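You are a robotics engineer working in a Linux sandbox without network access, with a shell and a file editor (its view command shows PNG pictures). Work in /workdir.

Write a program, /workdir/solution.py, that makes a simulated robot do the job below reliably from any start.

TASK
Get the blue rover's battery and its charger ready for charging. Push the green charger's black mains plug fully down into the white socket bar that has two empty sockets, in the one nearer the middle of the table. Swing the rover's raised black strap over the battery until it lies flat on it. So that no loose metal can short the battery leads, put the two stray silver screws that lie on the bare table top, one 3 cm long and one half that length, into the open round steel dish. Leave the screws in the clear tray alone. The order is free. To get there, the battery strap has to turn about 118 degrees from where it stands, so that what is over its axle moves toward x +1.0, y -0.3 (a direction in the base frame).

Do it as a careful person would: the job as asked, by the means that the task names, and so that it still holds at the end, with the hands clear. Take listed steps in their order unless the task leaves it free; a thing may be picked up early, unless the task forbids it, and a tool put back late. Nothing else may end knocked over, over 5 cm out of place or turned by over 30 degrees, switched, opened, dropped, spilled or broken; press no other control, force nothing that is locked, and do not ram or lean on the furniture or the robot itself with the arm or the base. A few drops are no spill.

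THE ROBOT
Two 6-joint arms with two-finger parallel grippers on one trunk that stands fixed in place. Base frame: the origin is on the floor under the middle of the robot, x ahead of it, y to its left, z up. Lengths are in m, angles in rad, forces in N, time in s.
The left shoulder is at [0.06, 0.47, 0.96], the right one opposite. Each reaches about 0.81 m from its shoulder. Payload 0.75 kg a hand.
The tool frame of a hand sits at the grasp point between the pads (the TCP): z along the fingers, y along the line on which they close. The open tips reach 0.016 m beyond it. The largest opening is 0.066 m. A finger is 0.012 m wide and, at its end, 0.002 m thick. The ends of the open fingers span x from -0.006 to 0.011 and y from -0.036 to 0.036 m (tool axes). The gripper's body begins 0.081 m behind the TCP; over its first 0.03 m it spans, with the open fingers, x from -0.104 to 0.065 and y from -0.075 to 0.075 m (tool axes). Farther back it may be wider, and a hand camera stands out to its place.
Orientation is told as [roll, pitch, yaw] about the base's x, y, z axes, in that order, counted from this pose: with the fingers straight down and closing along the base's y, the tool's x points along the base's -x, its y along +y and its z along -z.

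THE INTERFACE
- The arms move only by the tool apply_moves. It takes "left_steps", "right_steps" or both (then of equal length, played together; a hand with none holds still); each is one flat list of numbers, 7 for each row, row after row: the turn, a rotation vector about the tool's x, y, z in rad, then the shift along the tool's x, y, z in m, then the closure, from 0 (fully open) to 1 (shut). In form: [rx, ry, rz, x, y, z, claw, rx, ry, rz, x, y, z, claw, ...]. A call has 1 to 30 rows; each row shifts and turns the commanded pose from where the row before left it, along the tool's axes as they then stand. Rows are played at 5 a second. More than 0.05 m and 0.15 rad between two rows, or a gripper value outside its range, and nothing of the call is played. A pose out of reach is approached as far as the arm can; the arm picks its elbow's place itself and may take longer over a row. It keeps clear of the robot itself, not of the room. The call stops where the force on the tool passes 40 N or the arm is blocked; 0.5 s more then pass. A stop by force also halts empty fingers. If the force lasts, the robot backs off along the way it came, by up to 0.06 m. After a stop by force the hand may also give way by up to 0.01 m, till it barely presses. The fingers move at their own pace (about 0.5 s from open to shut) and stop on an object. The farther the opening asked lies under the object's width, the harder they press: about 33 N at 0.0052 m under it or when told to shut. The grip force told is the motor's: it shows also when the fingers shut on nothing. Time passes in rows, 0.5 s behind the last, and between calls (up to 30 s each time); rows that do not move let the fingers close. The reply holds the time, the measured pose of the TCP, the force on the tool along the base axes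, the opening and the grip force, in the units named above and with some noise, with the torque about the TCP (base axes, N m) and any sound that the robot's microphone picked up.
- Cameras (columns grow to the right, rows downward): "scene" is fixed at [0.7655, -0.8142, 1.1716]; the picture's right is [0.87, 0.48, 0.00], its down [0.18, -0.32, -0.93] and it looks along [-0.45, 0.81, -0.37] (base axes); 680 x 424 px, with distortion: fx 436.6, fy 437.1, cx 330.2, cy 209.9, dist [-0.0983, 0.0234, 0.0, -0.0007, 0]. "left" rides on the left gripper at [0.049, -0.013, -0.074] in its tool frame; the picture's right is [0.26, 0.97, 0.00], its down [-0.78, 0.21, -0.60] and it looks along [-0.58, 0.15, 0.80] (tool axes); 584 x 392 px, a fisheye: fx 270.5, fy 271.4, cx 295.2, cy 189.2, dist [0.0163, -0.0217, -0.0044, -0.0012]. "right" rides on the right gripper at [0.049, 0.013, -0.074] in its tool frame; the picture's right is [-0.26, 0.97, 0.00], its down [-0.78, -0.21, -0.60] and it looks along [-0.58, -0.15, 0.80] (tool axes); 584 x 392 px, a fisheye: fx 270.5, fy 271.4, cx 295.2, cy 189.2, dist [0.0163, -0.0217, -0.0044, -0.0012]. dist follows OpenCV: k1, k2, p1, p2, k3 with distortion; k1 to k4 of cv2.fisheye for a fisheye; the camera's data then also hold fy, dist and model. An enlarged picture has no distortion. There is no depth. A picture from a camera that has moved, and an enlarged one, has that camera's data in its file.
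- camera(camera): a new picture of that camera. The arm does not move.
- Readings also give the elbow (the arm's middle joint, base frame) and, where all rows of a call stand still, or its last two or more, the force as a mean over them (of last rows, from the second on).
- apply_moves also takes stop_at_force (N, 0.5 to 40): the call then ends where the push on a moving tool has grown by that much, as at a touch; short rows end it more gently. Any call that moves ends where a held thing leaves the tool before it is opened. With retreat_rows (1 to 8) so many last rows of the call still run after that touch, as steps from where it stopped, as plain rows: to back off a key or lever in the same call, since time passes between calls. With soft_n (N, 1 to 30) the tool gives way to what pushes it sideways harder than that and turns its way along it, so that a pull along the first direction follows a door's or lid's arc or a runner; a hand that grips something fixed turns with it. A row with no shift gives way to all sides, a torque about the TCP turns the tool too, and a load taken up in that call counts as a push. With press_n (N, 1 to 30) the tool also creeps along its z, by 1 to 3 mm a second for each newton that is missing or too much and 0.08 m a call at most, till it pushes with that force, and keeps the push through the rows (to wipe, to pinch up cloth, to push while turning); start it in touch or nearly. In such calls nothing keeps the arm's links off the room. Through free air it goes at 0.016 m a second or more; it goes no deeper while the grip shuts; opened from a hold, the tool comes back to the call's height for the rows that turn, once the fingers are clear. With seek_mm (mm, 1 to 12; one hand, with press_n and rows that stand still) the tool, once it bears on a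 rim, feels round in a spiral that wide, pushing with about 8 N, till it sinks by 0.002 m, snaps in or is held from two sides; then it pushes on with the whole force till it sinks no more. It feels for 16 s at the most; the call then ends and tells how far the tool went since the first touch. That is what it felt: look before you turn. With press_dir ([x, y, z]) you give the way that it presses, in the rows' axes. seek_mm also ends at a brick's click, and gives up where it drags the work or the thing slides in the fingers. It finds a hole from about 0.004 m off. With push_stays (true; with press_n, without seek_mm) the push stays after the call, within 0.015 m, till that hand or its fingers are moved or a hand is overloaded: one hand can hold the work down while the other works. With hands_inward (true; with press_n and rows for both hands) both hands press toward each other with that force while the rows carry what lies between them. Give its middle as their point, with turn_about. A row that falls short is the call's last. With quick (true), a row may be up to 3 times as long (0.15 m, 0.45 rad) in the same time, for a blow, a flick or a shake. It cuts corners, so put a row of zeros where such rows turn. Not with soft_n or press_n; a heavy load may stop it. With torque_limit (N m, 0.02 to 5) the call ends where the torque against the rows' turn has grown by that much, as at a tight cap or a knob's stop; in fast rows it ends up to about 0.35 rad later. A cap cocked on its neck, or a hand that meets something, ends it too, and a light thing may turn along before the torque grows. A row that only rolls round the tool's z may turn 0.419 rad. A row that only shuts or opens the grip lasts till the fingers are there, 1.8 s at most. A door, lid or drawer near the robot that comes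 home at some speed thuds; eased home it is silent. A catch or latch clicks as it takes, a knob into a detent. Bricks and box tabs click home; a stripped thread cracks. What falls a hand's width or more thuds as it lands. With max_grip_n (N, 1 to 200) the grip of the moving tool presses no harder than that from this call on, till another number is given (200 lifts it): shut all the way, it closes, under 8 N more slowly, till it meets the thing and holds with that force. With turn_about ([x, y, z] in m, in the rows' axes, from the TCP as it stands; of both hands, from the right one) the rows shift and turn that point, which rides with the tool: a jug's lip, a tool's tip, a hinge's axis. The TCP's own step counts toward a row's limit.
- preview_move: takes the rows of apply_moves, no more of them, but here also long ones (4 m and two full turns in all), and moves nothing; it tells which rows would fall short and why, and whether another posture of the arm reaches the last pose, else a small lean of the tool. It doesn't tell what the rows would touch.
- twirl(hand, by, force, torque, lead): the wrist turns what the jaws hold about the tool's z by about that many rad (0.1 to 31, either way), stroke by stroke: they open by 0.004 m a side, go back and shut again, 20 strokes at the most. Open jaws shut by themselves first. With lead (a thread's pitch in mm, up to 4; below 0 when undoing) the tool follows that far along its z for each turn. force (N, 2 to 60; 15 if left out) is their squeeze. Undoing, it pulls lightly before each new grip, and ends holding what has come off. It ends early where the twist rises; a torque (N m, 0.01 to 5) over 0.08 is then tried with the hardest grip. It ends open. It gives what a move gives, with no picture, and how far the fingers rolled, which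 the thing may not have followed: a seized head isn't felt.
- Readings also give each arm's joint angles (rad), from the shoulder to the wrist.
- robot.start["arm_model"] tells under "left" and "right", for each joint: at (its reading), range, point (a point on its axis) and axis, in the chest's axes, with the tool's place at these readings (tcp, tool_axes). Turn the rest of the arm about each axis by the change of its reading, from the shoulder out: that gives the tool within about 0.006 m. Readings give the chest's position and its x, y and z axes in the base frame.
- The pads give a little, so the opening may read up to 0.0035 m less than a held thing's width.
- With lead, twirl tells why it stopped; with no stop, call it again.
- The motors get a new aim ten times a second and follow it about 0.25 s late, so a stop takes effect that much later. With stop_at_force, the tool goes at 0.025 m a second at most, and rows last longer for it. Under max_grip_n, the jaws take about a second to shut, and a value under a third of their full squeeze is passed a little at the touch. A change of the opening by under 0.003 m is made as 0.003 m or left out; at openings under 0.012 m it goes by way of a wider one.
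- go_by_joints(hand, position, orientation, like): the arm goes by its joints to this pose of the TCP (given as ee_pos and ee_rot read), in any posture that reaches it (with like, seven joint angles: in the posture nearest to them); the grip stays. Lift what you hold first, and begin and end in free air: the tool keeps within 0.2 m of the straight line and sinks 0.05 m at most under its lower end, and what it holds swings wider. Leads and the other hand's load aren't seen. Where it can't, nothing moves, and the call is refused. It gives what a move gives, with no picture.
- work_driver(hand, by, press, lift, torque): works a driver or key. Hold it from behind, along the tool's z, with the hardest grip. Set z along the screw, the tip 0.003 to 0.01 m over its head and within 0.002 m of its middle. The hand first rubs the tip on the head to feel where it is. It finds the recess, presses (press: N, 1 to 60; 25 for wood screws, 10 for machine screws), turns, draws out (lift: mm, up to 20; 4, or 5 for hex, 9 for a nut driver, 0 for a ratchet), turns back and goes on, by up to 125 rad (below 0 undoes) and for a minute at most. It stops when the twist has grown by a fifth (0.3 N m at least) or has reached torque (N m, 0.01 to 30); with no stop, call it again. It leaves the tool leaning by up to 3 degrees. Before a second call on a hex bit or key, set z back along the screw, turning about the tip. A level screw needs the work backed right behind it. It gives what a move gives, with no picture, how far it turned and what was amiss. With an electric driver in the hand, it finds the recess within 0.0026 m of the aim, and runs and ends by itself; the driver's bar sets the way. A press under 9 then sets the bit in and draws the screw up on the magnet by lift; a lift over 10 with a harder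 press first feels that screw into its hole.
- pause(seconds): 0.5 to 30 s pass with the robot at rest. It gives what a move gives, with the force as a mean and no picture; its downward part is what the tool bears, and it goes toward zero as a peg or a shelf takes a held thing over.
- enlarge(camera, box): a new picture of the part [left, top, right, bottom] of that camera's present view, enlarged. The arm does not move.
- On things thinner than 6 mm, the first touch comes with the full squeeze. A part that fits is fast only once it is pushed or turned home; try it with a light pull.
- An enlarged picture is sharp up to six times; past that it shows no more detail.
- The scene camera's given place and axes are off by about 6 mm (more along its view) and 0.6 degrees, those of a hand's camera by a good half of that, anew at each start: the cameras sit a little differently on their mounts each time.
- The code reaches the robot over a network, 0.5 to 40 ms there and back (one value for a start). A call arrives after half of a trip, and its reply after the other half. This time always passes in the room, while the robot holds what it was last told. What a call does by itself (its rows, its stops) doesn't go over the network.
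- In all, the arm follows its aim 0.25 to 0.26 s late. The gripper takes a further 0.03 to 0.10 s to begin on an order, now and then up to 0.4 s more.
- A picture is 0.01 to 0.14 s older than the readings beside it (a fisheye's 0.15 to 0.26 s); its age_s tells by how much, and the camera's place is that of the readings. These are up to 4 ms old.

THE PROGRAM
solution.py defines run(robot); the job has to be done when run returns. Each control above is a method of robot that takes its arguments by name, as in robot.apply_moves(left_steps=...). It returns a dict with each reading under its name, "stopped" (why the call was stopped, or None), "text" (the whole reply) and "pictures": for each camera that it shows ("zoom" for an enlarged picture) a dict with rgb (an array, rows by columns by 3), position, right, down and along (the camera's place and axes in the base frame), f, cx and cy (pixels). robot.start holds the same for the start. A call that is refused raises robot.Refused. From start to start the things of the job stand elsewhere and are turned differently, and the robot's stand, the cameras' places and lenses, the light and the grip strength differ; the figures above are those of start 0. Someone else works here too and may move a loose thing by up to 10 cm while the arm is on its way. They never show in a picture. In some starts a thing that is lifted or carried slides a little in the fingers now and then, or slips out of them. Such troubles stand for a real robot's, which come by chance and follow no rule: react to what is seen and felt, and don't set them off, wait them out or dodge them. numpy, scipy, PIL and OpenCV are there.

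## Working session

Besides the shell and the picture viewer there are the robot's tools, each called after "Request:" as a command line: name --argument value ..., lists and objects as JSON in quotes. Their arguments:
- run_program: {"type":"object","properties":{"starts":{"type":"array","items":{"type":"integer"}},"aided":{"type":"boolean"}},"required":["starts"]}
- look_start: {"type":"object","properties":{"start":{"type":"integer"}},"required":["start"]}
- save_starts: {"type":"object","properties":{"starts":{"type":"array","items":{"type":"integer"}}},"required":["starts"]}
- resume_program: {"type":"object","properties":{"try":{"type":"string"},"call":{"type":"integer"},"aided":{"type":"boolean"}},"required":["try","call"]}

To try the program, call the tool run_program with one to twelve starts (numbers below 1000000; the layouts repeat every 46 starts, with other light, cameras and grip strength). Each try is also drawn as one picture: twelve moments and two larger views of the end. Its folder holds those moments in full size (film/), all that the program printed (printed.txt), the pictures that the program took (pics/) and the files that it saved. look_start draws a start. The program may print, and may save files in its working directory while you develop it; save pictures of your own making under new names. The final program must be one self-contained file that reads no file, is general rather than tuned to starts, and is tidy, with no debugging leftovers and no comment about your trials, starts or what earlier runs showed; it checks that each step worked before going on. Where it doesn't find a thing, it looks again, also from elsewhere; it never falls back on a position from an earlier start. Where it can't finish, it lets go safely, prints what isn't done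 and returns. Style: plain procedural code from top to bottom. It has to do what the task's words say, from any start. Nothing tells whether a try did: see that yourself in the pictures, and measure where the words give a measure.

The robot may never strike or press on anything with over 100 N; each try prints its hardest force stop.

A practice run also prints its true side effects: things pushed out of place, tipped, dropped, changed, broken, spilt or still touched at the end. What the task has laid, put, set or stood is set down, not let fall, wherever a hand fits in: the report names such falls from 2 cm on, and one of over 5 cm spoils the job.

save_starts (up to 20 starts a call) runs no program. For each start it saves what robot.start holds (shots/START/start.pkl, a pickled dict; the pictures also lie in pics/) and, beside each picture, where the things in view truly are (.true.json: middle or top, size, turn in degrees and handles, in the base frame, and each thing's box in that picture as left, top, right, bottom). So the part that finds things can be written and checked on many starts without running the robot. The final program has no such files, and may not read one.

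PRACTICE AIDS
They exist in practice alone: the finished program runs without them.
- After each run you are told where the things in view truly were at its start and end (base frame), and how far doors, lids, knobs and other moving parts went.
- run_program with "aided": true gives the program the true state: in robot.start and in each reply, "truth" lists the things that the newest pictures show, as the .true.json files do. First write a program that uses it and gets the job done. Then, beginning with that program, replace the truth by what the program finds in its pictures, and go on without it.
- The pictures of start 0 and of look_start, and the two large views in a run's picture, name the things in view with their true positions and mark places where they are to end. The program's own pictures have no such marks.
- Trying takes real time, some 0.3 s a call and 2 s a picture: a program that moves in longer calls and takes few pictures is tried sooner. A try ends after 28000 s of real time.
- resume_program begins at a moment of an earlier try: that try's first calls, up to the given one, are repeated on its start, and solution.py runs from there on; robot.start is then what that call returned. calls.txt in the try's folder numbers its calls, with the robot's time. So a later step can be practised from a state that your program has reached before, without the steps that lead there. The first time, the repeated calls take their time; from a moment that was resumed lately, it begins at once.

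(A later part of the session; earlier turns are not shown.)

Request:
run_program --starts '[66,67,68,69,70,71,72,73,74,102]'

```text
start 66: the program ran to its end; ended at 643 s after 435 calls; force stops 2, the hardest at 46 N; side effects: none; picture: runs/051_start66/film.png
truly, at the start (base frame, m): battery charger plug middle [0.565, -0.194, 0.761], turned 84.0 degrees; socket middle [0.352, -0.31, 0.768], turned 90.0 degrees; battery strap middle [0.472, 0.259, 0.88], turned to 120.0 degrees (shut -3.0, open 170.0); long screw middle [0.62, -0.167, 0.742], turned 131.0 degrees; steel parts dish middle [0.588, -0.287, 0.752], turned 160.0 degrees; charge current dial middle [0.408, -0.121, 0.793], turned to 0.0 degrees (shut 0.0, open 180.0); motor nut middle [0.417, 0.236, 0.827], turned 75.0 degrees; balance wire middle [0.45, 0.121, 0.798]; balance wire middle [0.453, 0.119, 0.799]; balance wire middle [0.456, 0.118, 0.798]; balance wire middle [0.458, 0.118, 0.798]; charger mode switch middle [0.407, -0.08, 0.789], slid to 0.0 (shut 0.0, open 0.01); start button middle [0.407, -0.038, 0.788], slid to -0.0 (shut 0.0, open 0.002); balance board middle [0.34, 0.055, 0.744], turned 90.0 degrees; balance board lead middle [0.344, 0.011, 0.746]; battery power lead middle [0.484, 0.092, 0.799]
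truly, at the end (base frame, m): battery charger plug middle [0.352, -0.31, 0.781], turned -90.0 degrees; socket middle [0.352, -0.31, 0.768], turned 90.0 degrees; battery strap middle [0.52, 0.245, 0.852], turned to -0.4 degrees (shut -3.0, open 170.0); long screw middle [0.581, -0.303, 0.749], turned -148.0 degrees; steel parts dish middle [0.588, -0.287, 0.752], turned 160.0 degrees; short screw middle [0.58, -0.28, 0.749], turned -161.0 degrees; slotted wall panel middle [0.408, 0.331, 0.849], turned 76.0 degrees; motor nut middle [0.419, 0.234, 0.827], turned 76.0 degrees; motor nut middle [0.444, 0.226, 0.827], turned 76.0 degrees; rover battery middle [0.518, 0.266, 0.839], turned 76.0 degrees; battery charger cord middle [0.366, -0.244, 0.777]; rover chassis middle [0.56, 0.396, 0.805], turned 76.0 degrees; organiser lid middle [0.525, 0.623, 0.818], turned to 91.0 degrees (shut 0.0, open 92.0); controller module middle [0.595, 0.338, 0.849], turned 76.0 degrees; timber stand middle [0.525, 0.28, 0.776], turned 76.0 degrees; kitchen scale middle [0.57, -0.455, 0.749], turned 90.0 degrees
truly, parts that move: battery strap turns from -3 (shut) to 170 (open) degrees: 120 at the start, -0.4 to 120 on the way, -0.4 at the end; charge current dial turns from 0 (shut) to 180 (open) degrees: 0 at the start, 0 to 0 on the way, 0 at the end; charger mode switch slides from 0 (shut) to 10 (open) mm: 0 at the start, 0 to 0 on the way, 0 at the end; start button slides from 0 (shut) to 2 (open) mm: -0 at the start, -0 to -0 on the way, -0 at the end; drive wheel turns from 0 (shut) to 360 (open) degrees: 0 at the start, 0 to 0 on the way, 0 at the end; organiser lid turns from 0 (shut) to 92 (open) degrees: 91 at the start, 91 to 91 on the way, 91 at the end; main switch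 slides from 0 (shut) to 10 (open) mm: 0 at the start, 0 to 0 on the way, 0 at the end; kitchen scale tare button slides from 0 (shut) to 2 (open) mm: -0 at the start, -0 to -0 on the way, -0 at the end

start 67: the program ran to its end; ended at 464 s after 288 calls; force stops 0; side effects: none; picture: runs/051_start67/film.png
truly, at the start (base frame, m): battery charger plug middle [0.478, -0.374, 0.761], turned 88.0 degrees; socket middle [0.352, -0.36, 0.768], turned 90.0 degrees; battery strap middle [0.472, 0.209, 0.88], turned to 120.0 degrees (shut -3.0, open 170.0); long screw middle [0.56, -0.172, 0.742], turned -85.0 degrees; steel parts dish middle [0.574, -0.273, 0.752], turned 24.0 degrees; short screw middle [0.566, -0.376, 0.742], turned -90.0 degrees; balance wire middle [0.45, 0.071, 0.798]; balance wire middle [0.453, 0.069, 0.799]; balance wire middle [0.456, 0.068, 0.798]; balance wire middle [0.458, 0.068, 0.798]; battery power lead middle [0.484, 0.042, 0.799]; battery return lead middle [0.495, 0.04, 0.796]; balance board middle [0.34, 0.005, 0.744], turned 90.0 degrees; charge current dial middle [0.408, -0.171, 0.793], turned to 0.0 degrees (shut 0.0, open 180.0); start button middle [0.407, -0.088, 0.788], slid to -0.0 (shut 0.0, open 0.002); drive wheel middle [0.393, 0.208, 0.778], turned to 0.0 degrees (shut 0.0, open 360.0)
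truly, at the end (base frame, m): battery charger plug middle [0.352, -0.36, 0.782], turned 90.0 degrees; socket middle [0.352, -0.36, 0.768], turned 90.0 degrees; battery strap middle [0.518, 0.196, 0.852], turned to -0.4 degrees (shut -3.0, open 170.0); long screw middle [0.562, -0.271, 0.749], turned -160.0 degrees; steel parts dish middle [0.574, -0.273, 0.752], turned 24.0 degrees; short screw middle [0.575, -0.28, 0.749], turned -159.0 degrees; slotted wall panel middle [0.407, 0.282, 0.849], turned 75.0 degrees; organiser lid middle [0.525, 0.573, 0.818], turned to 91.0 degrees (shut 0.0, open 92.0); motor nut middle [0.426, 0.214, 0.827], turned 75.0 degrees; battery charger cord middle [0.418, -0.304, 0.756]; motor nut middle [0.451, 0.208, 0.827], turned 75.0 degrees; motor nut middle [0.417, 0.185, 0.827], turned 75.0 degrees; rover battery middle [0.517, 0.217, 0.839], turned 75.0 degrees; rover chassis middle [0.559, 0.347, 0.805], turned 75.0 degrees; motor nut middle [0.442, 0.177, 0.827], turned 75.0 degrees; controller module middle [0.594, 0.288, 0.849], turned 75.0 degrees
truly, parts that move: battery strap turns from -3 (shut) to 170 (open) degrees: 120 at the start, -0.4 to 120 on the way, -0.4 at the end; charge current dial turns from 0 (shut) to 180 (open) degrees: 0 at the start, 0 to 0 on the way, 0 at the end; start button slides from 0 (shut) to 2 (open) mm: -0 at the start, -0 to -0 on the way, -0 at the end; drive wheel turns from 0 (shut) to 360 (open) degrees: 0 at the start, 0 to 0 on the way, 0 at the end; organiser lid turns from 0 (shut) to 92 (open) degrees: 91 at the start, 91 to 91 on the way, 91 at the end; drive wheel turns from 0 (shut) to 360 (open) degrees: 0 at the start, 0 to 0 on the way, 0 at the end; drive wheel turns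 from 0 (shut) to 360 (open) degrees: 0 at the start, 0 to 0 on the way, 0 at the end; charger mode switch slides from 0 (shut) to 10 (open) mm: 0 at the start, 0 to 0 on the way, 0 at the end

start 68: the program ran to its end; ended at 529 s after 343 calls; force stops 0; side effects: none; picture: runs/051_start68/film.png
truly, at the start (base frame, m): battery charger plug middle [0.474, -0.207, 0.761], turned -7.0 degrees; socket middle [0.352, -0.31, 0.768], turned 90.0 degrees; battery strap middle [0.472, 0.259, 0.88], turned to 120.0 degrees (shut -3.0, open 170.0); long screw middle [0.532, -0.176, 0.742], turned 0.0 degrees; steel parts dish middle [0.582, -0.261, 0.752], turned -173.0 degrees; short screw middle [0.484, -0.323, 0.742], turned -112.0 degrees; balance wire middle [0.45, 0.121, 0.798]; balance wire middle [0.453, 0.119, 0.799]; balance wire middle [0.456, 0.118, 0.798]; balance wire middle [0.458, 0.118, 0.798]; battery power lead middle [0.484, 0.092, 0.799]; battery return lead middle [0.495, 0.09, 0.796]; balance board middle [0.34, 0.055, 0.744], turned 90.0 degrees; start button middle [0.407, -0.038, 0.788], slid to -0.0 (shut 0.0, open 0.002); balance board lead middle [0.344, 0.011, 0.746]; drive wheel middle [0.393, 0.258, 0.778], turned to 0.0 degrees (shut 0.0, open 360.0)
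truly, at the end (base frame, m): battery charger plug middle [0.352, -0.31, 0.782], turned 90.0 degrees; socket middle [0.352, -0.31, 0.768], turned 90.0 degrees; battery strap middle [0.519, 0.246, 0.852], turned to -0.4 degrees (shut -3.0, open 170.0); long screw middle [0.587, -0.252, 0.749], turned 22.0 degrees; steel parts dish middle [0.582, -0.261, 0.752], turned -173.0 degrees; short screw middle [0.578, -0.271, 0.749], turned -157.0 degrees; slotted wall panel middle [0.408, 0.332, 0.849], turned 76.0 degrees; motor nut middle [0.427, 0.263, 0.827], turned 76.0 degrees; motor nut middle [0.418, 0.234, 0.827], turned 76.0 degrees; drive wheel middle [0.394, 0.256, 0.778], turned to 0.0 degrees (shut 0.0, open 360.0); rover battery middle [0.518, 0.266, 0.839], turned 76.0 degrees; organiser lid middle [0.525, 0.623, 0.818], turned to 91.0 degrees (shut 0.0, open 92.0); rover chassis middle [0.56, 0.397, 0.805], turned 76.0 degrees; battery charger cord middle [0.421, -0.256, 0.762]; controller module middle [0.595, 0.338, 0.849], turned 76.0 degrees; terminal block middle [0.452, 0.652, 0.75], turned 33.0 degrees
truly, parts that move: battery strap turns from -3 (shut) to 170 (open) degrees: 120 at the start, -0.4 to 120 on the way, -0.4 at the end; start button slides from 0 (shut) to 2 (open) mm: -0 at the start, -0 to -0 on the way, -0 at the end; drive wheel turns from 0 (shut) to 360 (open) degrees: 0 at the start, 0 to 0 on the way, 0 at the end; charger mode switch slides from 0 (shut) to 10 (open) mm: 0 at the start, 0 to 0 on the way, 0 at the end; drive wheel turns from 0 (shut) to 360 (open) degrees: 0 at the start, 0 to 0 on the way, 0 at the end; drive wheel turns from 0 (shut) to 360 (open) degrees: 0 at the start, 0 to 0 on the way, 0 at the end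; organiser lid turns from 0 (shut) to 92 (open) degrees: 91 at the start, 91 to 91 on the way, 91 at the end; drive wheel turns from 0 (shut) to 360 (open) degrees: 0 at the start, 0 to 0 on the way, 0 at the end

start 69: the program ran to its end; ended at 483 s after 313 calls; force stops 0; side effects: none; picture: runs/051_start69/film.png
truly, at the start (base frame, m): battery charger plug middle [0.491, -0.216, 0.761], turned -157.0 degrees; socket middle [0.352, -0.31, 0.768], turned 90.0 degrees; battery strap middle [0.472, 0.259, 0.88], turned to 120.0 degrees (shut -3.0, open 170.0); long screw middle [0.565, -0.184, 0.742], turned 128.0 degrees; steel parts dish middle [0.593, -0.271, 0.752], turned -17.0 degrees; motor nut middle [0.416, 0.236, 0.827], turned 75.0 degrees; motor nut middle [0.441, 0.228, 0.827], turned 75.0 degrees; balance wire middle [0.45, 0.121, 0.798]; balance wire middle [0.453, 0.119, 0.799]; balance wire middle [0.456, 0.118, 0.798]; balance wire middle [0.458, 0.118, 0.798]; motor nut middle [0.425, 0.265, 0.827], turned 75.0 degrees; battery power lead middle [0.484, 0.092, 0.799]; battery return lead middle [0.495, 0.09, 0.796]; charge current dial middle [0.408, -0.121, 0.793], turned to 0.0 degrees (shut 0.0, open 180.0); slotted wall panel middle [0.407, 0.334, 0.849], turned 75.0 degrees
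truly, at the end (base frame, m): battery charger plug middle [0.352, -0.31, 0.781], turned 90.0 degrees; socket middle [0.352, -0.31, 0.768], turned 90.0 degrees; battery strap middle [0.518, 0.246, 0.852], turned to -0.4 degrees (shut -3.0, open 170.0); long screw middle [0.551, -0.327, 0.749], turned -165.0 degrees; steel parts dish middle [0.557, -0.316, 0.752], turned -19.0 degrees; short screw middle [0.553, -0.308, 0.749], turned 17.0 degrees; slotted wall panel middle [0.407, 0.332, 0.849], turned 76.0 degrees; rover battery middle [0.517, 0.267, 0.839], turned 76.0 degrees; rover chassis middle [0.559, 0.397, 0.805], turned 76.0 degrees; organiser lid middle [0.525, 0.623, 0.818], turned to 91.0 degrees (shut 0.0, open 92.0); battery charger cord middle [0.398, -0.233, 0.787]; controller module middle [0.594, 0.338, 0.849], turned 76.0 degrees; timber stand middle [0.524, 0.281, 0.776], turned 76.0 degrees; kitchen scale middle [0.57, -0.455, 0.749], turned 90.0 degrees; terminal block middle [0.442, 0.684, 0.75], turned 45.0 degrees; parts organiser middle [0.51, 0.67, 0.753], turned 18.0 degrees
truly, parts that move: battery strap turns from -3 (shut) to 170 (open) degrees: 120 at the start, -0.4 to 120 on the way, -0.4 at the end; charge current dial turns from 0 (shut) to 180 (open) degrees: 0 at the start, 0 to 0 on the way, 0 at the end; drive wheel turns from 0 (shut) to 360 (open) degrees: 0 at the start, 0 to 0 on the way, 0 at the end; start button slides from 0 (shut) to 2 (open) mm: -0 at the start, -0 to -0 on the way, -0 at the end; organiser lid turns from 0 (shut) to 92 (open) degrees: 91 at the start, 91 to 91 on the way, 91 at the end; charger mode switch slides from 0 (shut) to 10 (open) mm: 0 at the start, 0 to 0 on the way, 0 at the end;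 main switch slides from 0 (shut) to 10 (open) mm: 0 at the start, 0 to 0 on the way, 0 at the end; kitchen scale tare button slides from 0 (shut) to 2 (open) mm: -0 at the start, -0 to -0 on the way, -0 at the end

start 70: the program ran to its end; ended at 458 s after 292 calls; force stops 0; side effects: none; picture: runs/051_start70/film.png
truly, at the start (base frame, m): battery charger plug middle [0.48, -0.238, 0.761], turned 134.0 degrees; socket middle [0.352, -0.31, 0.768], turned 90.0 degrees; battery strap middle [0.472, 0.259, 0.88], turned to 120.0 degrees (shut -3.0, open 170.0); long screw middle [0.63, -0.155, 0.742], turned 129.0 degrees; steel parts dish middle [0.572, -0.249, 0.752], turned -84.0 degrees; motor nut middle [0.417, 0.236, 0.827], turned 75.0 degrees; motor nut middle [0.441, 0.228, 0.827], turned 75.0 degrees; balance wire middle [0.45, 0.121, 0.798]; balance wire middle [0.453, 0.119, 0.799]; balance wire middle [0.456, 0.118, 0.798]; balance wire middle [0.458, 0.118, 0.798]; motor nut middle [0.45, 0.259, 0.827], turned 75.0 degrees; battery power lead middle [0.484, 0.092, 0.799]; battery return lead middle [0.495, 0.09, 0.796]; charge current dial middle [0.408, -0.121, 0.793], turned to 0.0 degrees (shut 0.0, open 180.0); balance board middle [0.34, 0.055, 0.744], turned 90.0 degrees
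truly, at the end (base frame, m): battery charger plug middle [0.352, -0.31, 0.782], turned 90.0 degrees; socket middle [0.352, -0.31, 0.768], turned 90.0 degrees; battery strap middle [0.519, 0.246, 0.852], turned to -0.4 degrees (shut -3.0, open 170.0); long screw middle [0.566, -0.263, 0.749], turned -150.0 degrees; steel parts dish middle [0.572, -0.249, 0.752], turned -84.0 degrees; short screw middle [0.574, -0.24, 0.749], turned 117.0 degrees; slotted wall panel middle [0.408, 0.331, 0.849], turned 76.0 degrees; motor nut middle [0.427, 0.263, 0.827], turned 76.0 degrees; motor nut middle [0.418, 0.234, 0.827], turned 76.0 degrees; motor nut middle [0.443, 0.226, 0.827], turned 76.0 degrees; rover battery middle [0.518, 0.266, 0.839], turned 76.0 degrees; drive wheel middle [0.394, 0.256, 0.778], turned to 0.0 degrees (shut 0.0, open 360.0); rover chassis middle [0.56, 0.397, 0.805], turned 76.0 degrees; organiser lid middle [0.525, 0.623, 0.818], turned to 91.0 degrees (shut 0.0, open 92.0); controller module middle [0.594, 0.338, 0.849], turned 76.0 degrees; battery charger cord middle [0.426, -0.253, 0.77]
truly, parts that move: battery strap turns from -3 (shut) to 170 (open) degrees: 120 at the start, -0.4 to 120 on the way, -0.4 at the end; charge current dial turns from 0 (shut) to 180 (open) degrees: 0 at the start, 0 to 0 on the way, 0 at the end; drive wheel turns from 0 (shut) to 360 (open) degrees: 0 at the start, 0 to 0 on the way, 0 at the end; start button slides from 0 (shut) to 2 (open) mm: -0 at the start, -0 to -0 on the way, -0 at the end; drive wheel turns from 0 (shut) to 360 (open) degrees: 0 at the start, 0 to 0 on the way, 0 at the end; drive wheel turns from 0 (shut) to 360 (open) degrees: 0 at the start, 0 to 0 on the way, 0 at the end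; organiser lid turns from 0 (shut) to 92 (open) degrees: 91 at the start, 91 to 91 on the way, 91 at the end; drive wheel turns from 0 (shut) to 360 (open) degrees: 0 at the start, 0 to 0 on the way, 0 at the end

start 71: the program ran to its end; ended at 446 s after 300 calls; force stops 0; side effects: none; picture: runs/051_start71/film.png
truly, at the start (base frame, m): battery charger plug middle [0.592, -0.36, 0.761], turned 96.0 degrees; socket middle [0.402, -0.36, 0.768], turned 90.0 degrees; battery strap middle [0.522, 0.209, 0.88], turned to 120.0 degrees (shut -3.0, open 170.0); steel parts dish middle [0.637, -0.26, 0.752], turned 36.0 degrees; short screw middle [0.55, -0.366, 0.742], turned -34.0 degrees; balance wire middle [0.5, 0.071, 0.798]; balance wire middle [0.503, 0.069, 0.799]; balance wire middle [0.506, 0.068, 0.798]; balance wire middle [0.508, 0.068, 0.798]; balance board middle [0.39, 0.005, 0.744], turned 90.0 degrees; drive wheel middle [0.443, 0.208, 0.778], turned to 0.0 degrees (shut 0.0, open 360.0); slotted wall panel middle [0.457, 0.283, 0.849], turned 75.0 degrees; battery power lead middle [0.534, 0.042, 0.799]; battery return lead middle [0.545, 0.04, 0.796]; balance board lead middle [0.394, -0.039, 0.746]; start button middle [0.457, -0.088, 0.788], slid to -0.0 (shut 0.0, open 0.002)
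truly, at the end (base frame, m): battery charger plug middle [0.402, -0.36, 0.782], turned 90.0 degrees; socket middle [0.402, -0.36, 0.768], turned 90.0 degrees; battery strap middle [0.568, 0.196, 0.852], turned to -0.4 degrees (shut -3.0, open 170.0); long screw middle [0.627, -0.273, 0.749], turned -160.0 degrees; steel parts dish middle [0.637, -0.26, 0.752], turned 36.0 degrees; short screw middle [0.631, -0.253, 0.749], turned 23.0 degrees; slotted wall panel middle [0.457, 0.282, 0.849], turned 76.0 degrees; organiser lid middle [0.575, 0.573, 0.818], turned to 91.0 degrees (shut 0.0, open 92.0); battery charger cord middle [0.483, -0.292, 0.762]; motor nut middle [0.468, 0.185, 0.827], turned 76.0 degrees; terminal block middle [0.502, 0.602, 0.75], turned 33.0 degrees; drive wheel middle [0.444, 0.206, 0.778], turned to 0.0 degrees (shut 0.0, open 360.0); terminal block middle [0.492, 0.634, 0.75], turned 45.0 degrees; rover battery middle [0.567, 0.217, 0.839], turned 76.0 degrees; rover chassis middle [0.609, 0.347, 0.805], turned 76.0 degrees; charge current dial middle [0.462, -0.171, 0.793], turned to 0.0 degrees (shut 0.0, open 180.0)
truly, parts that move: battery strap turns from -3 (shut) to 170 (open) degrees: 120 at the start, -0.4 to 120 on the way, -0.4 at the end; drive wheel turns from 0 (shut) to 360 (open) degrees: 0 at the start, 0 to 0 on the way, 0 at the end; start button slides from 0 (shut) to 2 (open) mm: -0 at the start, -0 to -0 on the way, -0 at the end; organiser lid turns from 0 (shut) to 92 (open) degrees: 91 at the start, 91 to 91 on the way, 91 at the end; drive wheel turns from 0 (shut) to 360 (open) degrees: 0 at the start, 0 to 0 on the way, 0 at the end; drive wheel turns from 0 (shut) to 360 (open) degrees: 0 at the start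, 0 to 0 on the way, 0 at the end; charge current dial turns from 0 (shut) to 180 (open) degrees: 0 at the start, 0 to 0 on the way, 0 at the end; drive wheel turns from 0 (shut) to 360 (open) degrees: 0 at the start, 0 to 0 on the way, 0 at the end

start 72: the program ran to its end; ended at 449 s after 293 calls; force stops 0; side effects: none; picture: runs/051_start72/film.png
truly, at the start (base frame, m): battery charger plug middle [0.52, -0.21, 0.761], turned 90.0 degrees; socket middle [0.402, -0.26, 0.768], turned 90.0 degrees; battery strap middle [0.522, 0.309, 0.88], turned to 120.0 degrees (shut -3.0, open 170.0); steel parts dish middle [0.606, -0.204, 0.752], turned 12.0 degrees; short screw middle [0.476, -0.354, 0.742], turned 74.0 degrees; balance wire middle [0.5, 0.171, 0.798]; balance wire middle [0.503, 0.169, 0.799]; balance wire middle [0.506, 0.168, 0.798]; balance wire middle [0.508, 0.168, 0.798]; balance board middle [0.39, 0.105, 0.744], turned 90.0 degrees; balance board lead middle [0.394, 0.061, 0.746]; battery power lead middle [0.534, 0.142, 0.799]; drive wheel middle [0.443, 0.308, 0.778], turned to 0.0 degrees (shut 0.0, open 360.0); slotted wall panel middle [0.457, 0.384, 0.849], turned 75.0 degrees; battery return lead middle [0.545, 0.14, 0.796]; rover battery middle [0.566, 0.318, 0.839], turned 75.0 degrees
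truly, at the end (base frame, m): battery charger plug middle [0.402, -0.26, 0.782], turned 90.0 degrees; socket middle [0.402, -0.26, 0.768], turned 90.0 degrees; battery strap middle [0.568, 0.296, 0.852], turned to -0.4 degrees (shut -3.0, open 170.0); long screw middle [0.589, -0.2, 0.749], turned -139.0 degrees; steel parts dish middle [0.606, -0.204, 0.752], turned 12.0 degrees; short screw middle [0.607, -0.212, 0.749], turned 27.0 degrees; slotted wall panel middle [0.457, 0.382, 0.849], turned 76.0 degrees; drive wheel middle [0.444, 0.307, 0.778], turned to 0.0 degrees (shut 0.0, open 360.0); rover battery middle [0.567, 0.317, 0.839], turned 76.0 degrees; rover chassis middle [0.609, 0.447, 0.805], turned 76.0 degrees; controller module middle [0.644, 0.388, 0.849], turned 76.0 degrees; timber stand middle [0.574, 0.331, 0.776], turned 76.0 degrees; organiser lid middle [0.575, 0.673, 0.818], turned to 91.0 degrees (shut 0.0, open 92.0); battery charger cord middle [0.48, -0.197, 0.776]; balance wire middle [0.5, 0.171, 0.798]; kitchen scale middle [0.62, -0.405, 0.749], turned 90.0 degrees
truly, parts that move: battery strap turns from -3 (shut) to 170 (open) degrees: 120 at the start, -0.4 to 120 on the way, -0.4 at the end; drive wheel turns from 0 (shut) to 360 (open) degrees: 0 at the start, 0 to 0 on the way, 0 at the end; charge current dial turns from 0 (shut) to 180 (open) degrees: 0 at the start, 0 to 0 on the way, 0 at the end; start button slides from 0 (shut) to 2 (open) mm: -0 at the start, -0 to -0 on the way, -0 at the end; charger mode switch slides from 0 (shut) to 10 (open) mm: 0 at the start, 0 to 0 on the way, 0 at the end; organiser lid turns from 0 (shut) to 92 (open) degrees: 91 at the start, 91 to 91 on the way, 91 at the end; drive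 wheel turns from 0 (shut) to 360 (open) degrees: 0 at the start, 0 to 0 on the way, 0 at the end; drive wheel turns from 0 (shut) to 360 (open) degrees: 0 at the start, 0 to 0 on the way, 0 at the end

start 73: the program ran to its end; ended at 484 s after 329 calls; force stops 1, the hardest at 49 N; side effects: none; picture: runs/051_start73/film.png
truly, at the start (base frame, m): battery charger plug middle [0.469, -0.26, 0.761], turned 90.0 degrees; socket middle [0.352, -0.31, 0.768], turned 90.0 degrees; battery strap middle [0.472, 0.259, 0.88], turned to 120.0 degrees (shut -3.0, open 170.0); long screw middle [0.57, -0.118, 0.742], turned -173.0 degrees; steel parts dish middle [0.559, -0.225, 0.752], turned 13.0 degrees; short screw middle [0.48, -0.35, 0.742], turned 130.0 degrees; balance wire middle [0.45, 0.121, 0.798]; balance wire middle [0.453, 0.119, 0.799]; balance wire middle [0.456, 0.118, 0.798]; balance wire middle [0.458, 0.118, 0.798]; motor nut middle [0.417, 0.236, 0.827], turned 75.0 degrees; battery power lead middle [0.484, 0.092, 0.799]; start button middle [0.407, -0.038, 0.788], slid to -0.0 (shut 0.0, open 0.002); battery return lead middle [0.495, 0.09, 0.796]; balance board middle [0.34, 0.055, 0.744], turned 90.0 degrees; charger mode switch middle [0.407, -0.08, 0.789], slid to 0.0 (shut 0.0, open 0.01)
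truly, at the end (base frame, m): battery charger plug middle [0.352, -0.31, 0.782], turned 90.0 degrees; socket middle [0.352, -0.31, 0.768], turned 90.0 degrees; battery strap middle [0.52, 0.245, 0.852], turned to -0.4 degrees (shut -3.0, open 170.0); long screw middle [0.556, -0.238, 0.749], turned -154.0 degrees; steel parts dish middle [0.559, -0.225, 0.752], turned 13.0 degrees; short screw middle [0.552, -0.218, 0.749], turned -157.0 degrees; slotted wall panel middle [0.408, 0.33, 0.849], turned 76.0 degrees; motor nut middle [0.42, 0.233, 0.827], turned 76.0 degrees; organiser lid middle [0.525, 0.623, 0.818], turned to 91.0 degrees (shut 0.0, open 92.0); rover battery middle [0.519, 0.266, 0.839], turned 76.0 degrees; battery charger cord middle [0.407, -0.257, 0.771]; rover chassis middle [0.56, 0.396, 0.805], turned 76.0 degrees; controller module middle [0.595, 0.338, 0.849], turned 76.0 degrees; terminal block middle [0.452, 0.652, 0.75], turned 33.0 degrees; timber stand middle [0.525, 0.28, 0.776], turned 76.0 degrees; kitchen scale middle [0.57, -0.455, 0.749], turned 90.0 degrees
truly, parts that move: battery strap turns from -3 (shut) to 170 (open) degrees: 120 at the start, -0.4 to 120 on the way, -0.4 at the end; start button slides from 0 (shut) to 2 (open) mm: -0 at the start, -0 to -0 on the way, -0 at the end; charger mode switch slides from 0 (shut) to 10 (open) mm: 0 at the start, 0 to 0 on the way, 0 at the end; drive wheel turns from 0 (shut) to 360 (open) degrees: 0 at the start, 0 to 0 on the way, 0 at the end; organiser lid turns from 0 (shut) to 92 (open) degrees: 91 at the start, 91 to 91 on the way, 91 at the end; charge current dial turns from 0 (shut) to 180 (open) degrees: 0 at the start, 0 to 0 on the way, 0 at the end; main switch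 slides from 0 (shut) to 10 (open) mm: 0 at the start, 0 to 0 on the way, 0 at the end; kitchen scale tare button slides from 0 (shut) to 2 (open) mm: -0 at the start, -0 to -0 on the way, -0 at the end

start 74: the program ran to its end; ended at 447 s after 289 calls; force stops 0; side effects: none; picture: runs/051_start74/film.png
truly, at the start (base frame, m): battery charger plug middle [0.481, -0.145, 0.76], turned 180.0 degrees; socket middle [0.352, -0.31, 0.768], turned 90.0 degrees; battery strap middle [0.472, 0.259, 0.88], turned to 120.0 degrees (shut -3.0, open 170.0); long screw middle [0.582, -0.147, 0.742], turned 167.0 degrees; steel parts dish middle [0.58, -0.222, 0.752], turned 92.0 degrees; charge current dial middle [0.408, -0.121, 0.793], turned to 0.0 degrees (shut 0.0, open 180.0); charger mode switch middle [0.407, -0.08, 0.789], slid to 0.0 (shut 0.0, open 0.01); balance wire middle [0.45, 0.121, 0.798]; balance wire middle [0.453, 0.119, 0.799]; motor nut middle [0.417, 0.236, 0.827], turned 75.0 degrees; balance wire middle [0.456, 0.118, 0.798]; start button middle [0.407, -0.038, 0.788], slid to -0.0 (shut 0.0, open 0.002); battery charger middle [0.385, -0.085, 0.762], turned 90.0 degrees; balance wire middle [0.458, 0.118, 0.798]; motor nut middle [0.441, 0.228, 0.827], turned 75.0 degrees; balance board middle [0.34, 0.055, 0.744], turned 90.0 degrees
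truly, at the end (base frame, m): battery charger plug middle [0.352, -0.31, 0.782], turned 90.0 degrees; socket middle [0.352, -0.31, 0.768], turned 90.0 degrees; battery strap middle [0.519, 0.246, 0.852], turned to -0.5 degrees (shut -3.0, open 170.0); long screw middle [0.575, -0.235, 0.749], turned -154.0 degrees; steel parts dish middle [0.58, -0.222, 0.752], turned 92.0 degrees; short screw middle [0.574, -0.211, 0.749], turned -144.0 degrees; slotted wall panel middle [0.407, 0.332, 0.849], turned 76.0 degrees; motor nut middle [0.418, 0.235, 0.827], turned 76.0 degrees; motor nut middle [0.443, 0.227, 0.827], turned 76.0 degrees; rover battery middle [0.517, 0.267, 0.839], turned 76.0 degrees; rover chassis middle [0.56, 0.397, 0.805], turned 76.0 degrees; battery charger cord middle [0.407, -0.258, 0.771]; controller module middle [0.594, 0.338, 0.849], turned 76.0 degrees; organiser lid middle [0.525, 0.623, 0.818], turned to 91.0 degrees (shut 0.0, open 92.0); timber stand middle [0.524, 0.281, 0.776], turned 76.0 degrees; kitchen scale middle [0.57, -0.455, 0.749], turned 90.0 degrees
truly, parts that move: battery strap turns from -3 (shut) to 170 (open) degrees: 120 at the start, -0.5 to 120 on the way, -0.5 at the end; charge current dial turns from 0 (shut) to 180 (open) degrees: 0 at the start, 0 to 0 on the way, 0 at the end; charger mode switch slides from 0 (shut) to 10 (open) mm: 0 at the start, 0 to 0 on the way, 0 at the end; start button slides from 0 (shut) to 2 (open) mm: -0 at the start, -0 to -0 on the way, -0 at the end; drive wheel turns from 0 (shut) to 360 (open) degrees: 0 at the start, 0 to 0 on the way, 0 at the end; organiser lid turns from 0 (shut) to 92 (open) degrees: 91 at the start, 91 to 91 on the way, 91 at the end; test button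 slides from 0 (shut) to 1 (open) mm: -0 at the start, -0 to -0 on the way, -0 at the end; main switch slides from 0 (shut) to 10 (open) mm: 0 at the start, 0 to 0 on the way, 0 at the end

start 102: the program ran to its end; ended at 468 s after 304 calls; force stops 0; side effects: none; picture: runs/051_start102/film.png
truly, at the start (base frame, m): battery charger plug middle [0.492, -0.203, 0.761], turned -101.0 degrees; socket middle [0.352, -0.31, 0.768], turned 90.0 degrees; battery strap middle [0.472, 0.259, 0.88], turned to 120.0 degrees (shut -3.0, open 170.0); long screw middle [0.625, -0.167, 0.742], turned 100.0 degrees; steel parts dish middle [0.59, -0.25, 0.752], turned 90.0 degrees; short screw middle [0.52, -0.281, 0.742], turned -124.0 degrees; motor nut middle [0.417, 0.236, 0.827], turned 75.0 degrees; motor nut middle [0.441, 0.228, 0.827], turned 75.0 degrees; balance wire middle [0.45, 0.121, 0.798]; balance wire middle [0.453, 0.119, 0.799]; balance wire middle [0.456, 0.118, 0.798]; balance wire middle [0.458, 0.118, 0.798]; motor nut middle [0.426, 0.265, 0.827], turned 75.0 degrees; battery power lead middle [0.484, 0.092, 0.799]; motor nut middle [0.45, 0.259, 0.827], turned 75.0 degrees; battery return lead middle [0.495, 0.09, 0.796]
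truly, at the end (base frame, m): battery charger plug middle [0.352, -0.31, 0.781], turned 90.0 degrees; socket middle [0.352, -0.31, 0.768], turned 90.0 degrees; battery strap middle [0.519, 0.246, 0.852], turned to -0.4 degrees (shut -3.0, open 170.0); long screw middle [0.596, -0.255, 0.749], turned 22.0 degrees; steel parts dish middle [0.59, -0.25, 0.752], turned 90.0 degrees; short screw middle [0.583, -0.234, 0.749], turned -138.0 degrees; slotted wall panel middle [0.408, 0.331, 0.849], turned 76.0 degrees; motor nut middle [0.427, 0.263, 0.827], turned 76.0 degrees; motor nut middle [0.418, 0.234, 0.827], turned 76.0 degrees; motor nut middle [0.443, 0.226, 0.827], turned 76.0 degrees; battery charger cord middle [0.416, -0.247, 0.775]; rover battery middle [0.518, 0.266, 0.839], turned 76.0 degrees; drive wheel middle [0.394, 0.256, 0.778], turned to 0.0 degrees (shut 0.0, open 360.0); rover chassis middle [0.56, 0.397, 0.805], turned 76.0 degrees; organiser lid middle [0.525, 0.623, 0.818], turned to 91.0 degrees (shut 0.0, open 92.0); controller module middle [0.594, 0.338, 0.849], turned 76.0 degrees
truly, parts that move: battery strap turns from -3 (shut) to 170 (open) degrees: 120 at the start, -0.4 to 120 on the way, -0.4 at the end; start button slides from 0 (shut) to 2 (open) mm: -0 at the start, -0 to -0 on the way, -0 at the end; drive wheel turns from 0 (shut) to 360 (open) degrees: 0 at the start, 0 to 0 on the way, 0 at the end; organiser lid turns from 0 (shut) to 92 (open) degrees: 91 at the start, 91 to 91 on the way, 91 at the end; charge current dial turns from 0 (shut) to 180 (open) degrees: 0 at the start, 0 to 0 on the way, 0 at the end; charger mode switch slides from 0 (shut) to 10 (open) mm: 0 at the start, 0 to 0 on the way, 0 at the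 end; main switch slides from 0 (shut) to 10 (open) mm: 0 at the start, 0 to 0 on the way, 0 at the end; kitchen scale tare button slides from 0 (shut) to 2 (open) mm: -0 at the start, -0 to -0 on the way, -0 at the end
```

```bash
cd /workdir && for d in runs/051_start*; do echo "$d: $(wc -c < $d/printed.txt) $(head -c 400 $d/printed.txt)"; done; ls runs/051_start66; grep -n -i -E "stop|heard|thud" runs/051_start66/calls.txt | head -20; echo; grep -n -i -E "stop|heard|thud" runs/051_start73/calls.txt | head
```

```text
runs/051_start102: 0 
runs/051_start66: 0 
runs/051_start67: 0 
runs/051_start68: 0 
runs/051_start69: 0 
runs/051_start70: 0 
runs/051_start71: 0 
runs/051_start72: 0 
runs/051_start73: 0 
runs/051_start74: 0 
calls.txt
film
film.png
pics
printed.txt
solution.py
```

View /workdir/runs/051_start66/film.png

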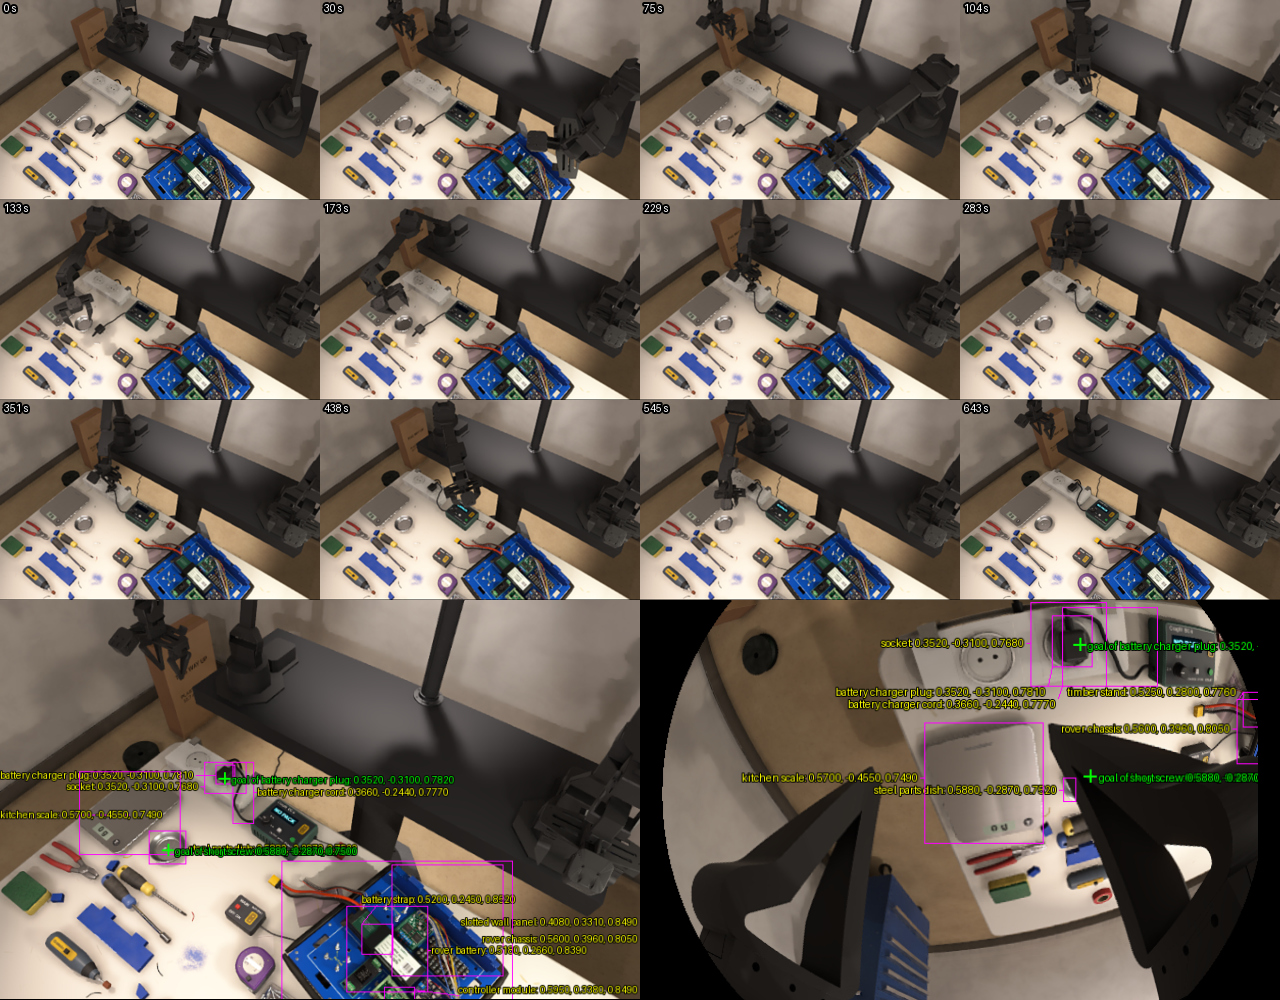

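View /workdir/runs/051_start69/film.png

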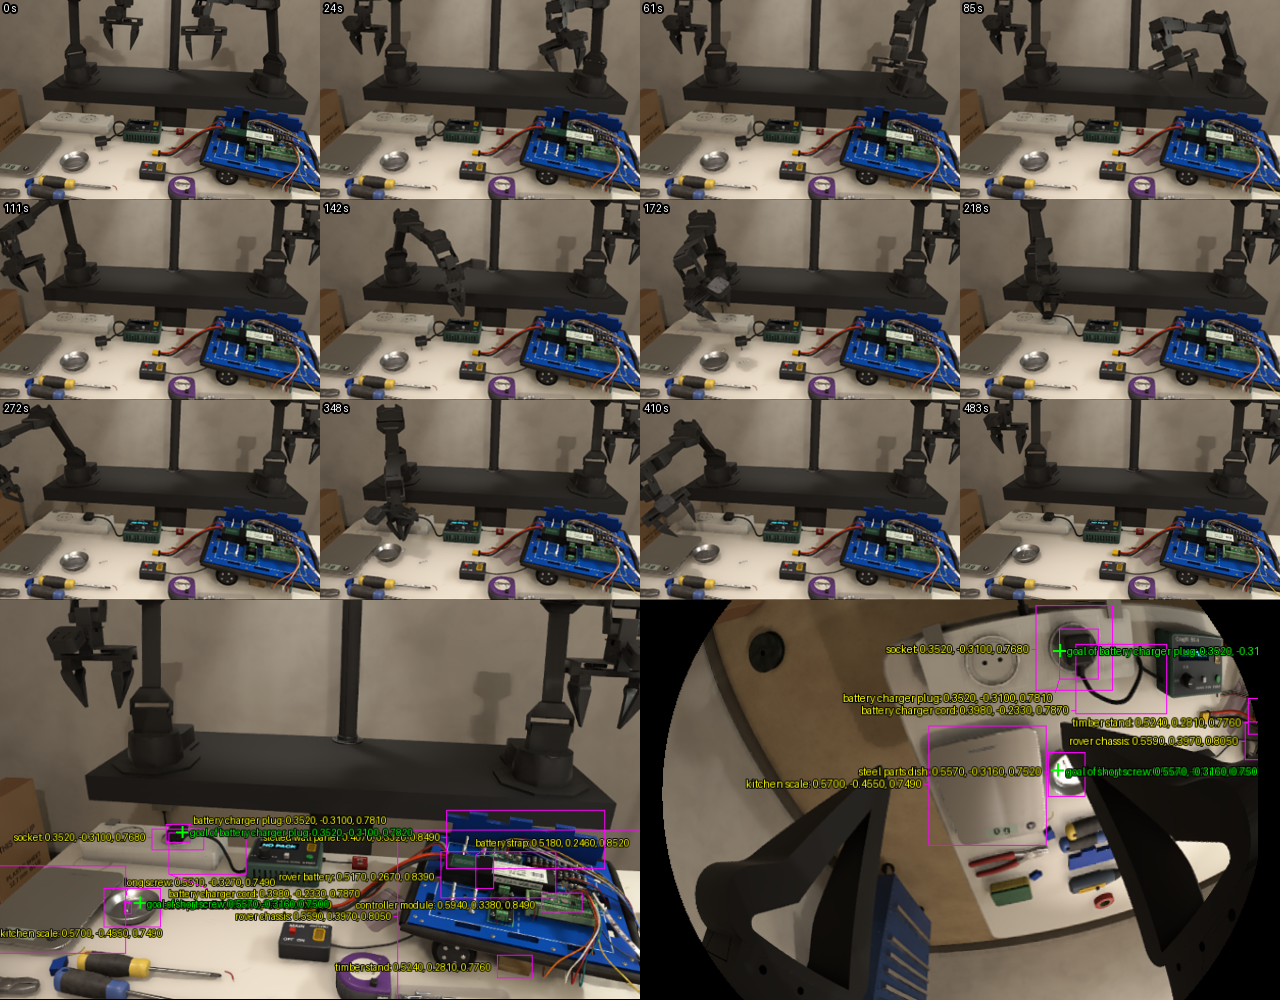

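```bash
cd /workdir && sed -n 1,3p runs/051_start66/calls.txt | cut -c1-200; awk 'NR>=135 && NR<=300' runs/051_start66/calls.txt | cut -c1-90 | grep -v -E "enlarge" | awk '{printf "%s | ", $0} NR%3==0 {print ""}' | cut -c1-260 | head -60; ls runs/051_start66/pics | grep png | wc -l; ls runs/051_start66/film
```

```text
1 0.8 s go_by_joints
2 1.6 s apply_moves
3 4.2 s apply_moves
135 217.9 s apply_moves | 136 218.6 s apply_moves | 137 219.3 s apply_moves | 
138 220.4 s apply_moves | 139 221.9 s apply_moves | 140 223.4 s apply_moves | 
141 225.0 s apply_moves | 142 226.0 s apply_moves | 143 226.9 s apply_moves | 
144 228.6 s apply_moves | 145 229.5 s apply_moves | 146 232.8 s apply_moves | 
147 233.5 s apply_moves | 148 234.2 s apply_moves | 149 234.9 s apply_moves | 
150 235.6 s apply_moves | 151 236.9 s apply_moves | 152 238.3 s apply_moves | 
153 239.0 s apply_moves | 154 239.9 s apply_moves | 155 241.2 s apply_moves | 
156 244.5 s apply_moves | 157 245.2 s apply_moves | 158 245.9 s apply_moves | 
159 246.6 s apply_moves | 160 247.3 s apply_moves | 161 248.3 s apply_moves | 
162 249.1 s apply_moves | 163 250.4 s apply_moves | 164 251.1 s go_by_joints | 
165 251.8 s apply_moves | 166 252.7 s apply_moves | 167 254.0 s apply_moves | 
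168 254.9 s apply_moves | 169 258.2 s apply_moves | 170 259.0 s apply_moves | 
171 259.7 s apply_moves | 172 260.4 s apply_moves | 173 261.1 s apply_moves | 
174 262.2 s apply_moves | 175 263.1 s apply_moves | 176 264.4 s apply_moves | 
177 265.1 s go_by_joints | 178 266.8 s apply_moves | 179 268.5 s apply_moves | 
180 269.6 s pause | 182 272.7 s apply_moves | 183 273.7 s pause | 
185 279.2 s apply_moves | 186 280.2 s pause | 188 283.2 s apply_moves | 
189 284.2 s pause | 190 284.3 s camera | 191 287.2 s apply_moves | 
192 288.2 s pause | 193 288.2 s camera | 194 293.3 s apply_moves | 
195 294.3 s pause | 196 294.3 s camera | 197 297.3 s apply_moves | 
198 298.3 s pause | 200 301.4 s apply_moves | 201 302.4 s pause | 
203 308.0 s apply_moves | 204 309.0 s pause | 206 312.5 s apply_moves | 
207 313.4 s apply_moves | 208 314.9 s apply_moves | 209 315.8 s apply_moves | 
210 316.7 s apply_moves | 211 317.6 s apply_moves | 212 320.9 s apply_moves | 
213 321.6 s apply_moves | 214 322.3 s apply_moves | 215 323.0 s apply_moves | 
216 323.8 s apply_moves | 217 324.4 s apply_moves | 218 325.8 s apply_moves | 
219 327.1 s apply_moves | 220 327.8 s apply_moves | 221 328.7 s apply_moves | 
222 330.0 s apply_moves | 223 333.3 s apply_moves | 224 334.0 s apply_moves | 
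225 334.7 s apply_moves | 226 335.4 s apply_moves | 227 336.1 s apply_moves | 
228 337.4 s apply_moves | 229 338.8 s apply_moves | 230 339.5 s apply_moves | 
231 340.4 s apply_moves | 232 341.7 s apply_moves | 233 342.6 s apply_moves | 
234 343.5 s apply_moves | 235 344.4 s apply_moves | 236 347.7 s apply_moves | 
237 348.4 s apply_moves | 238 349.1 s apply_moves | 239 349.8 s apply_moves | 
240 350.6 s apply_moves | 241 351.3 s apply_moves | 242 352.8 s apply_moves | 
243 354.1 s apply_moves | 244 355.6 s apply_moves | 245 362.4 s apply_moves | 
246 364.3 s apply_moves | 247 365.2 s apply_moves | 248 366.1 s apply_moves | 
249 367.1 s pause | 251 368.7 s apply_moves | 252 370.2 s apply_moves | 
253 371.1 s apply_moves | 254 372.4 s apply_moves | 255 373.9 s apply_moves | 
256 375.4 s apply_moves | 257 378.3 s apply_moves | 258 384.9 s apply_moves | 
259 389.4 s apply_moves | 260 391.5 s apply_moves | 261 393.2 s apply_moves | 
262 394.2 s pause | 264 396.2 s apply_moves | 265 397.1 s apply_moves | 
266 398.0 s apply_moves | 267 398.9 s apply_moves | 268 399.8 s apply_moves | 
269 400.7 s apply_moves | 270 403.2 s apply_moves | 271 405.1 s apply_moves | 
272 405.9 s apply_moves | 273 406.6 s apply_moves | 274 407.3 s apply_moves | 
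275 408.0 s apply_moves | 276 408.7 s apply_moves | 277 409.4 s apply_moves | 
278 410.7 s apply_moves | 279 412.0 s apply_moves | 280 413.7 s apply_moves | 
281 415.2 s apply_moves | 282 415.9 s apply_moves | 283 416.9 s apply_moves | 
284 418.6 s apply_moves | 285 419.5 s apply_moves | 286 420.4 s apply_moves | 
287 421.3 s apply_moves | 288 424.6 s apply_moves | 289 425.3 s apply_moves | 
290 426.0 s apply_moves | 291 426.7 s apply_moves | 292 427.4 s apply_moves | 
293 428.1 s apply_moves | 294 428.8 s apply_moves | 295 430.1 s apply_moves | 
296 431.4 s apply_moves | 297 433.2 s apply_moves | 298 438.4 s apply_moves | 
299 439.4 s pause | 
74
00_0s.png
01_30s.png
02_75s.png
03_104s.png
04_133s.png
05_173s.png
06_229s.png
07_283s.png
08_351s.png
09_438s.png
10_545s.png
11_643s.png
```

```bash
cd /workdir && grep -n "^def " solution.py | sed -n 30,140p | awk -F'[:(]' '{printf "%s:%s  ", $1, $2}'; echo; sed -n '/^def press_home/,/^def plug_in/p' solution.py | head -5
```

```text
273:def rise  284:def travel  294:def carry  303:def finger_overlap  311:def picture_axes  315:def place_camera  322:def as_shot  329:def look  335:def zoom  346:def fisheye_radius  350:def to_pixels  359:def project  363:def local_rays  372:def on_level  378:def level_grid  384:def sample  389:def shown  404:def from_above  409:def stance  423:def grey  427:def tamed  432:def finger_corners  450:def features  462:def matched_rays  478:def calibrate  513:def level_arm  523:def merged_from_above  532:def lifted_into_focus  546:def meeting_point  553:def disc  558:def peaks  564:def best_apart  573:def is_green  577:def find_battery  598:def find_sockets  616:def edge_directions  623:def find_dish  641:def steel_marks  658:def screw_match  674:def halved  679:def table_grid  684:def lone_marks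  703:def screw_shapes  723:def rating_near  729:def screw_candidates  739:def find_screw  755:def glints  769:def filled_area  776:def plug_candidates  792:def brightness  798:def outline_rays  816:def plug_gaps  827:def fit_plug  849:def darkness_at  855:def find_plug  886:def tour  897:def circle  902:def calibrated_tour  912:def close_looks  924:def within_reach  928:def let_go  937:def park  947:def upright_enough  956:def push_strap  975:def strap_is_flat  984:def fold_strap  1009:def measure_socket  1018:def locate_socket  1036:def locate_plug  1050:def seated_pose  1055:def hand_for  1061:def bar_edges  1067:def plan_plug  1086:def refit_plug  1091:def plug_in_hand  1100:def holds_plug  1104:def take_plug  1123:def carry_plug  1127:def push_down  1143:def find_holes  1160:def insert_plug  1177:def press_plug  1193:def cord_way  1204:def plug_once  1225:def plug_in  1250:def locate_dish  1260:def search_tour  1268:def worth_a_look  1275:def locate_screw  1287:def high_edges  1295:def plan_screw  1322:def touch_table  1343:def take_screw  1361:def holds_screw  1365:def carry_screw  1369:def pose_in_dish  1380:def put_in_dish  1397:def move_screw  1414:def look_into_dish  1424:def at_rim  1429:def slide_dish  1445:def clear_screws  1482:def survey  1489:def do  1498:def run  
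```

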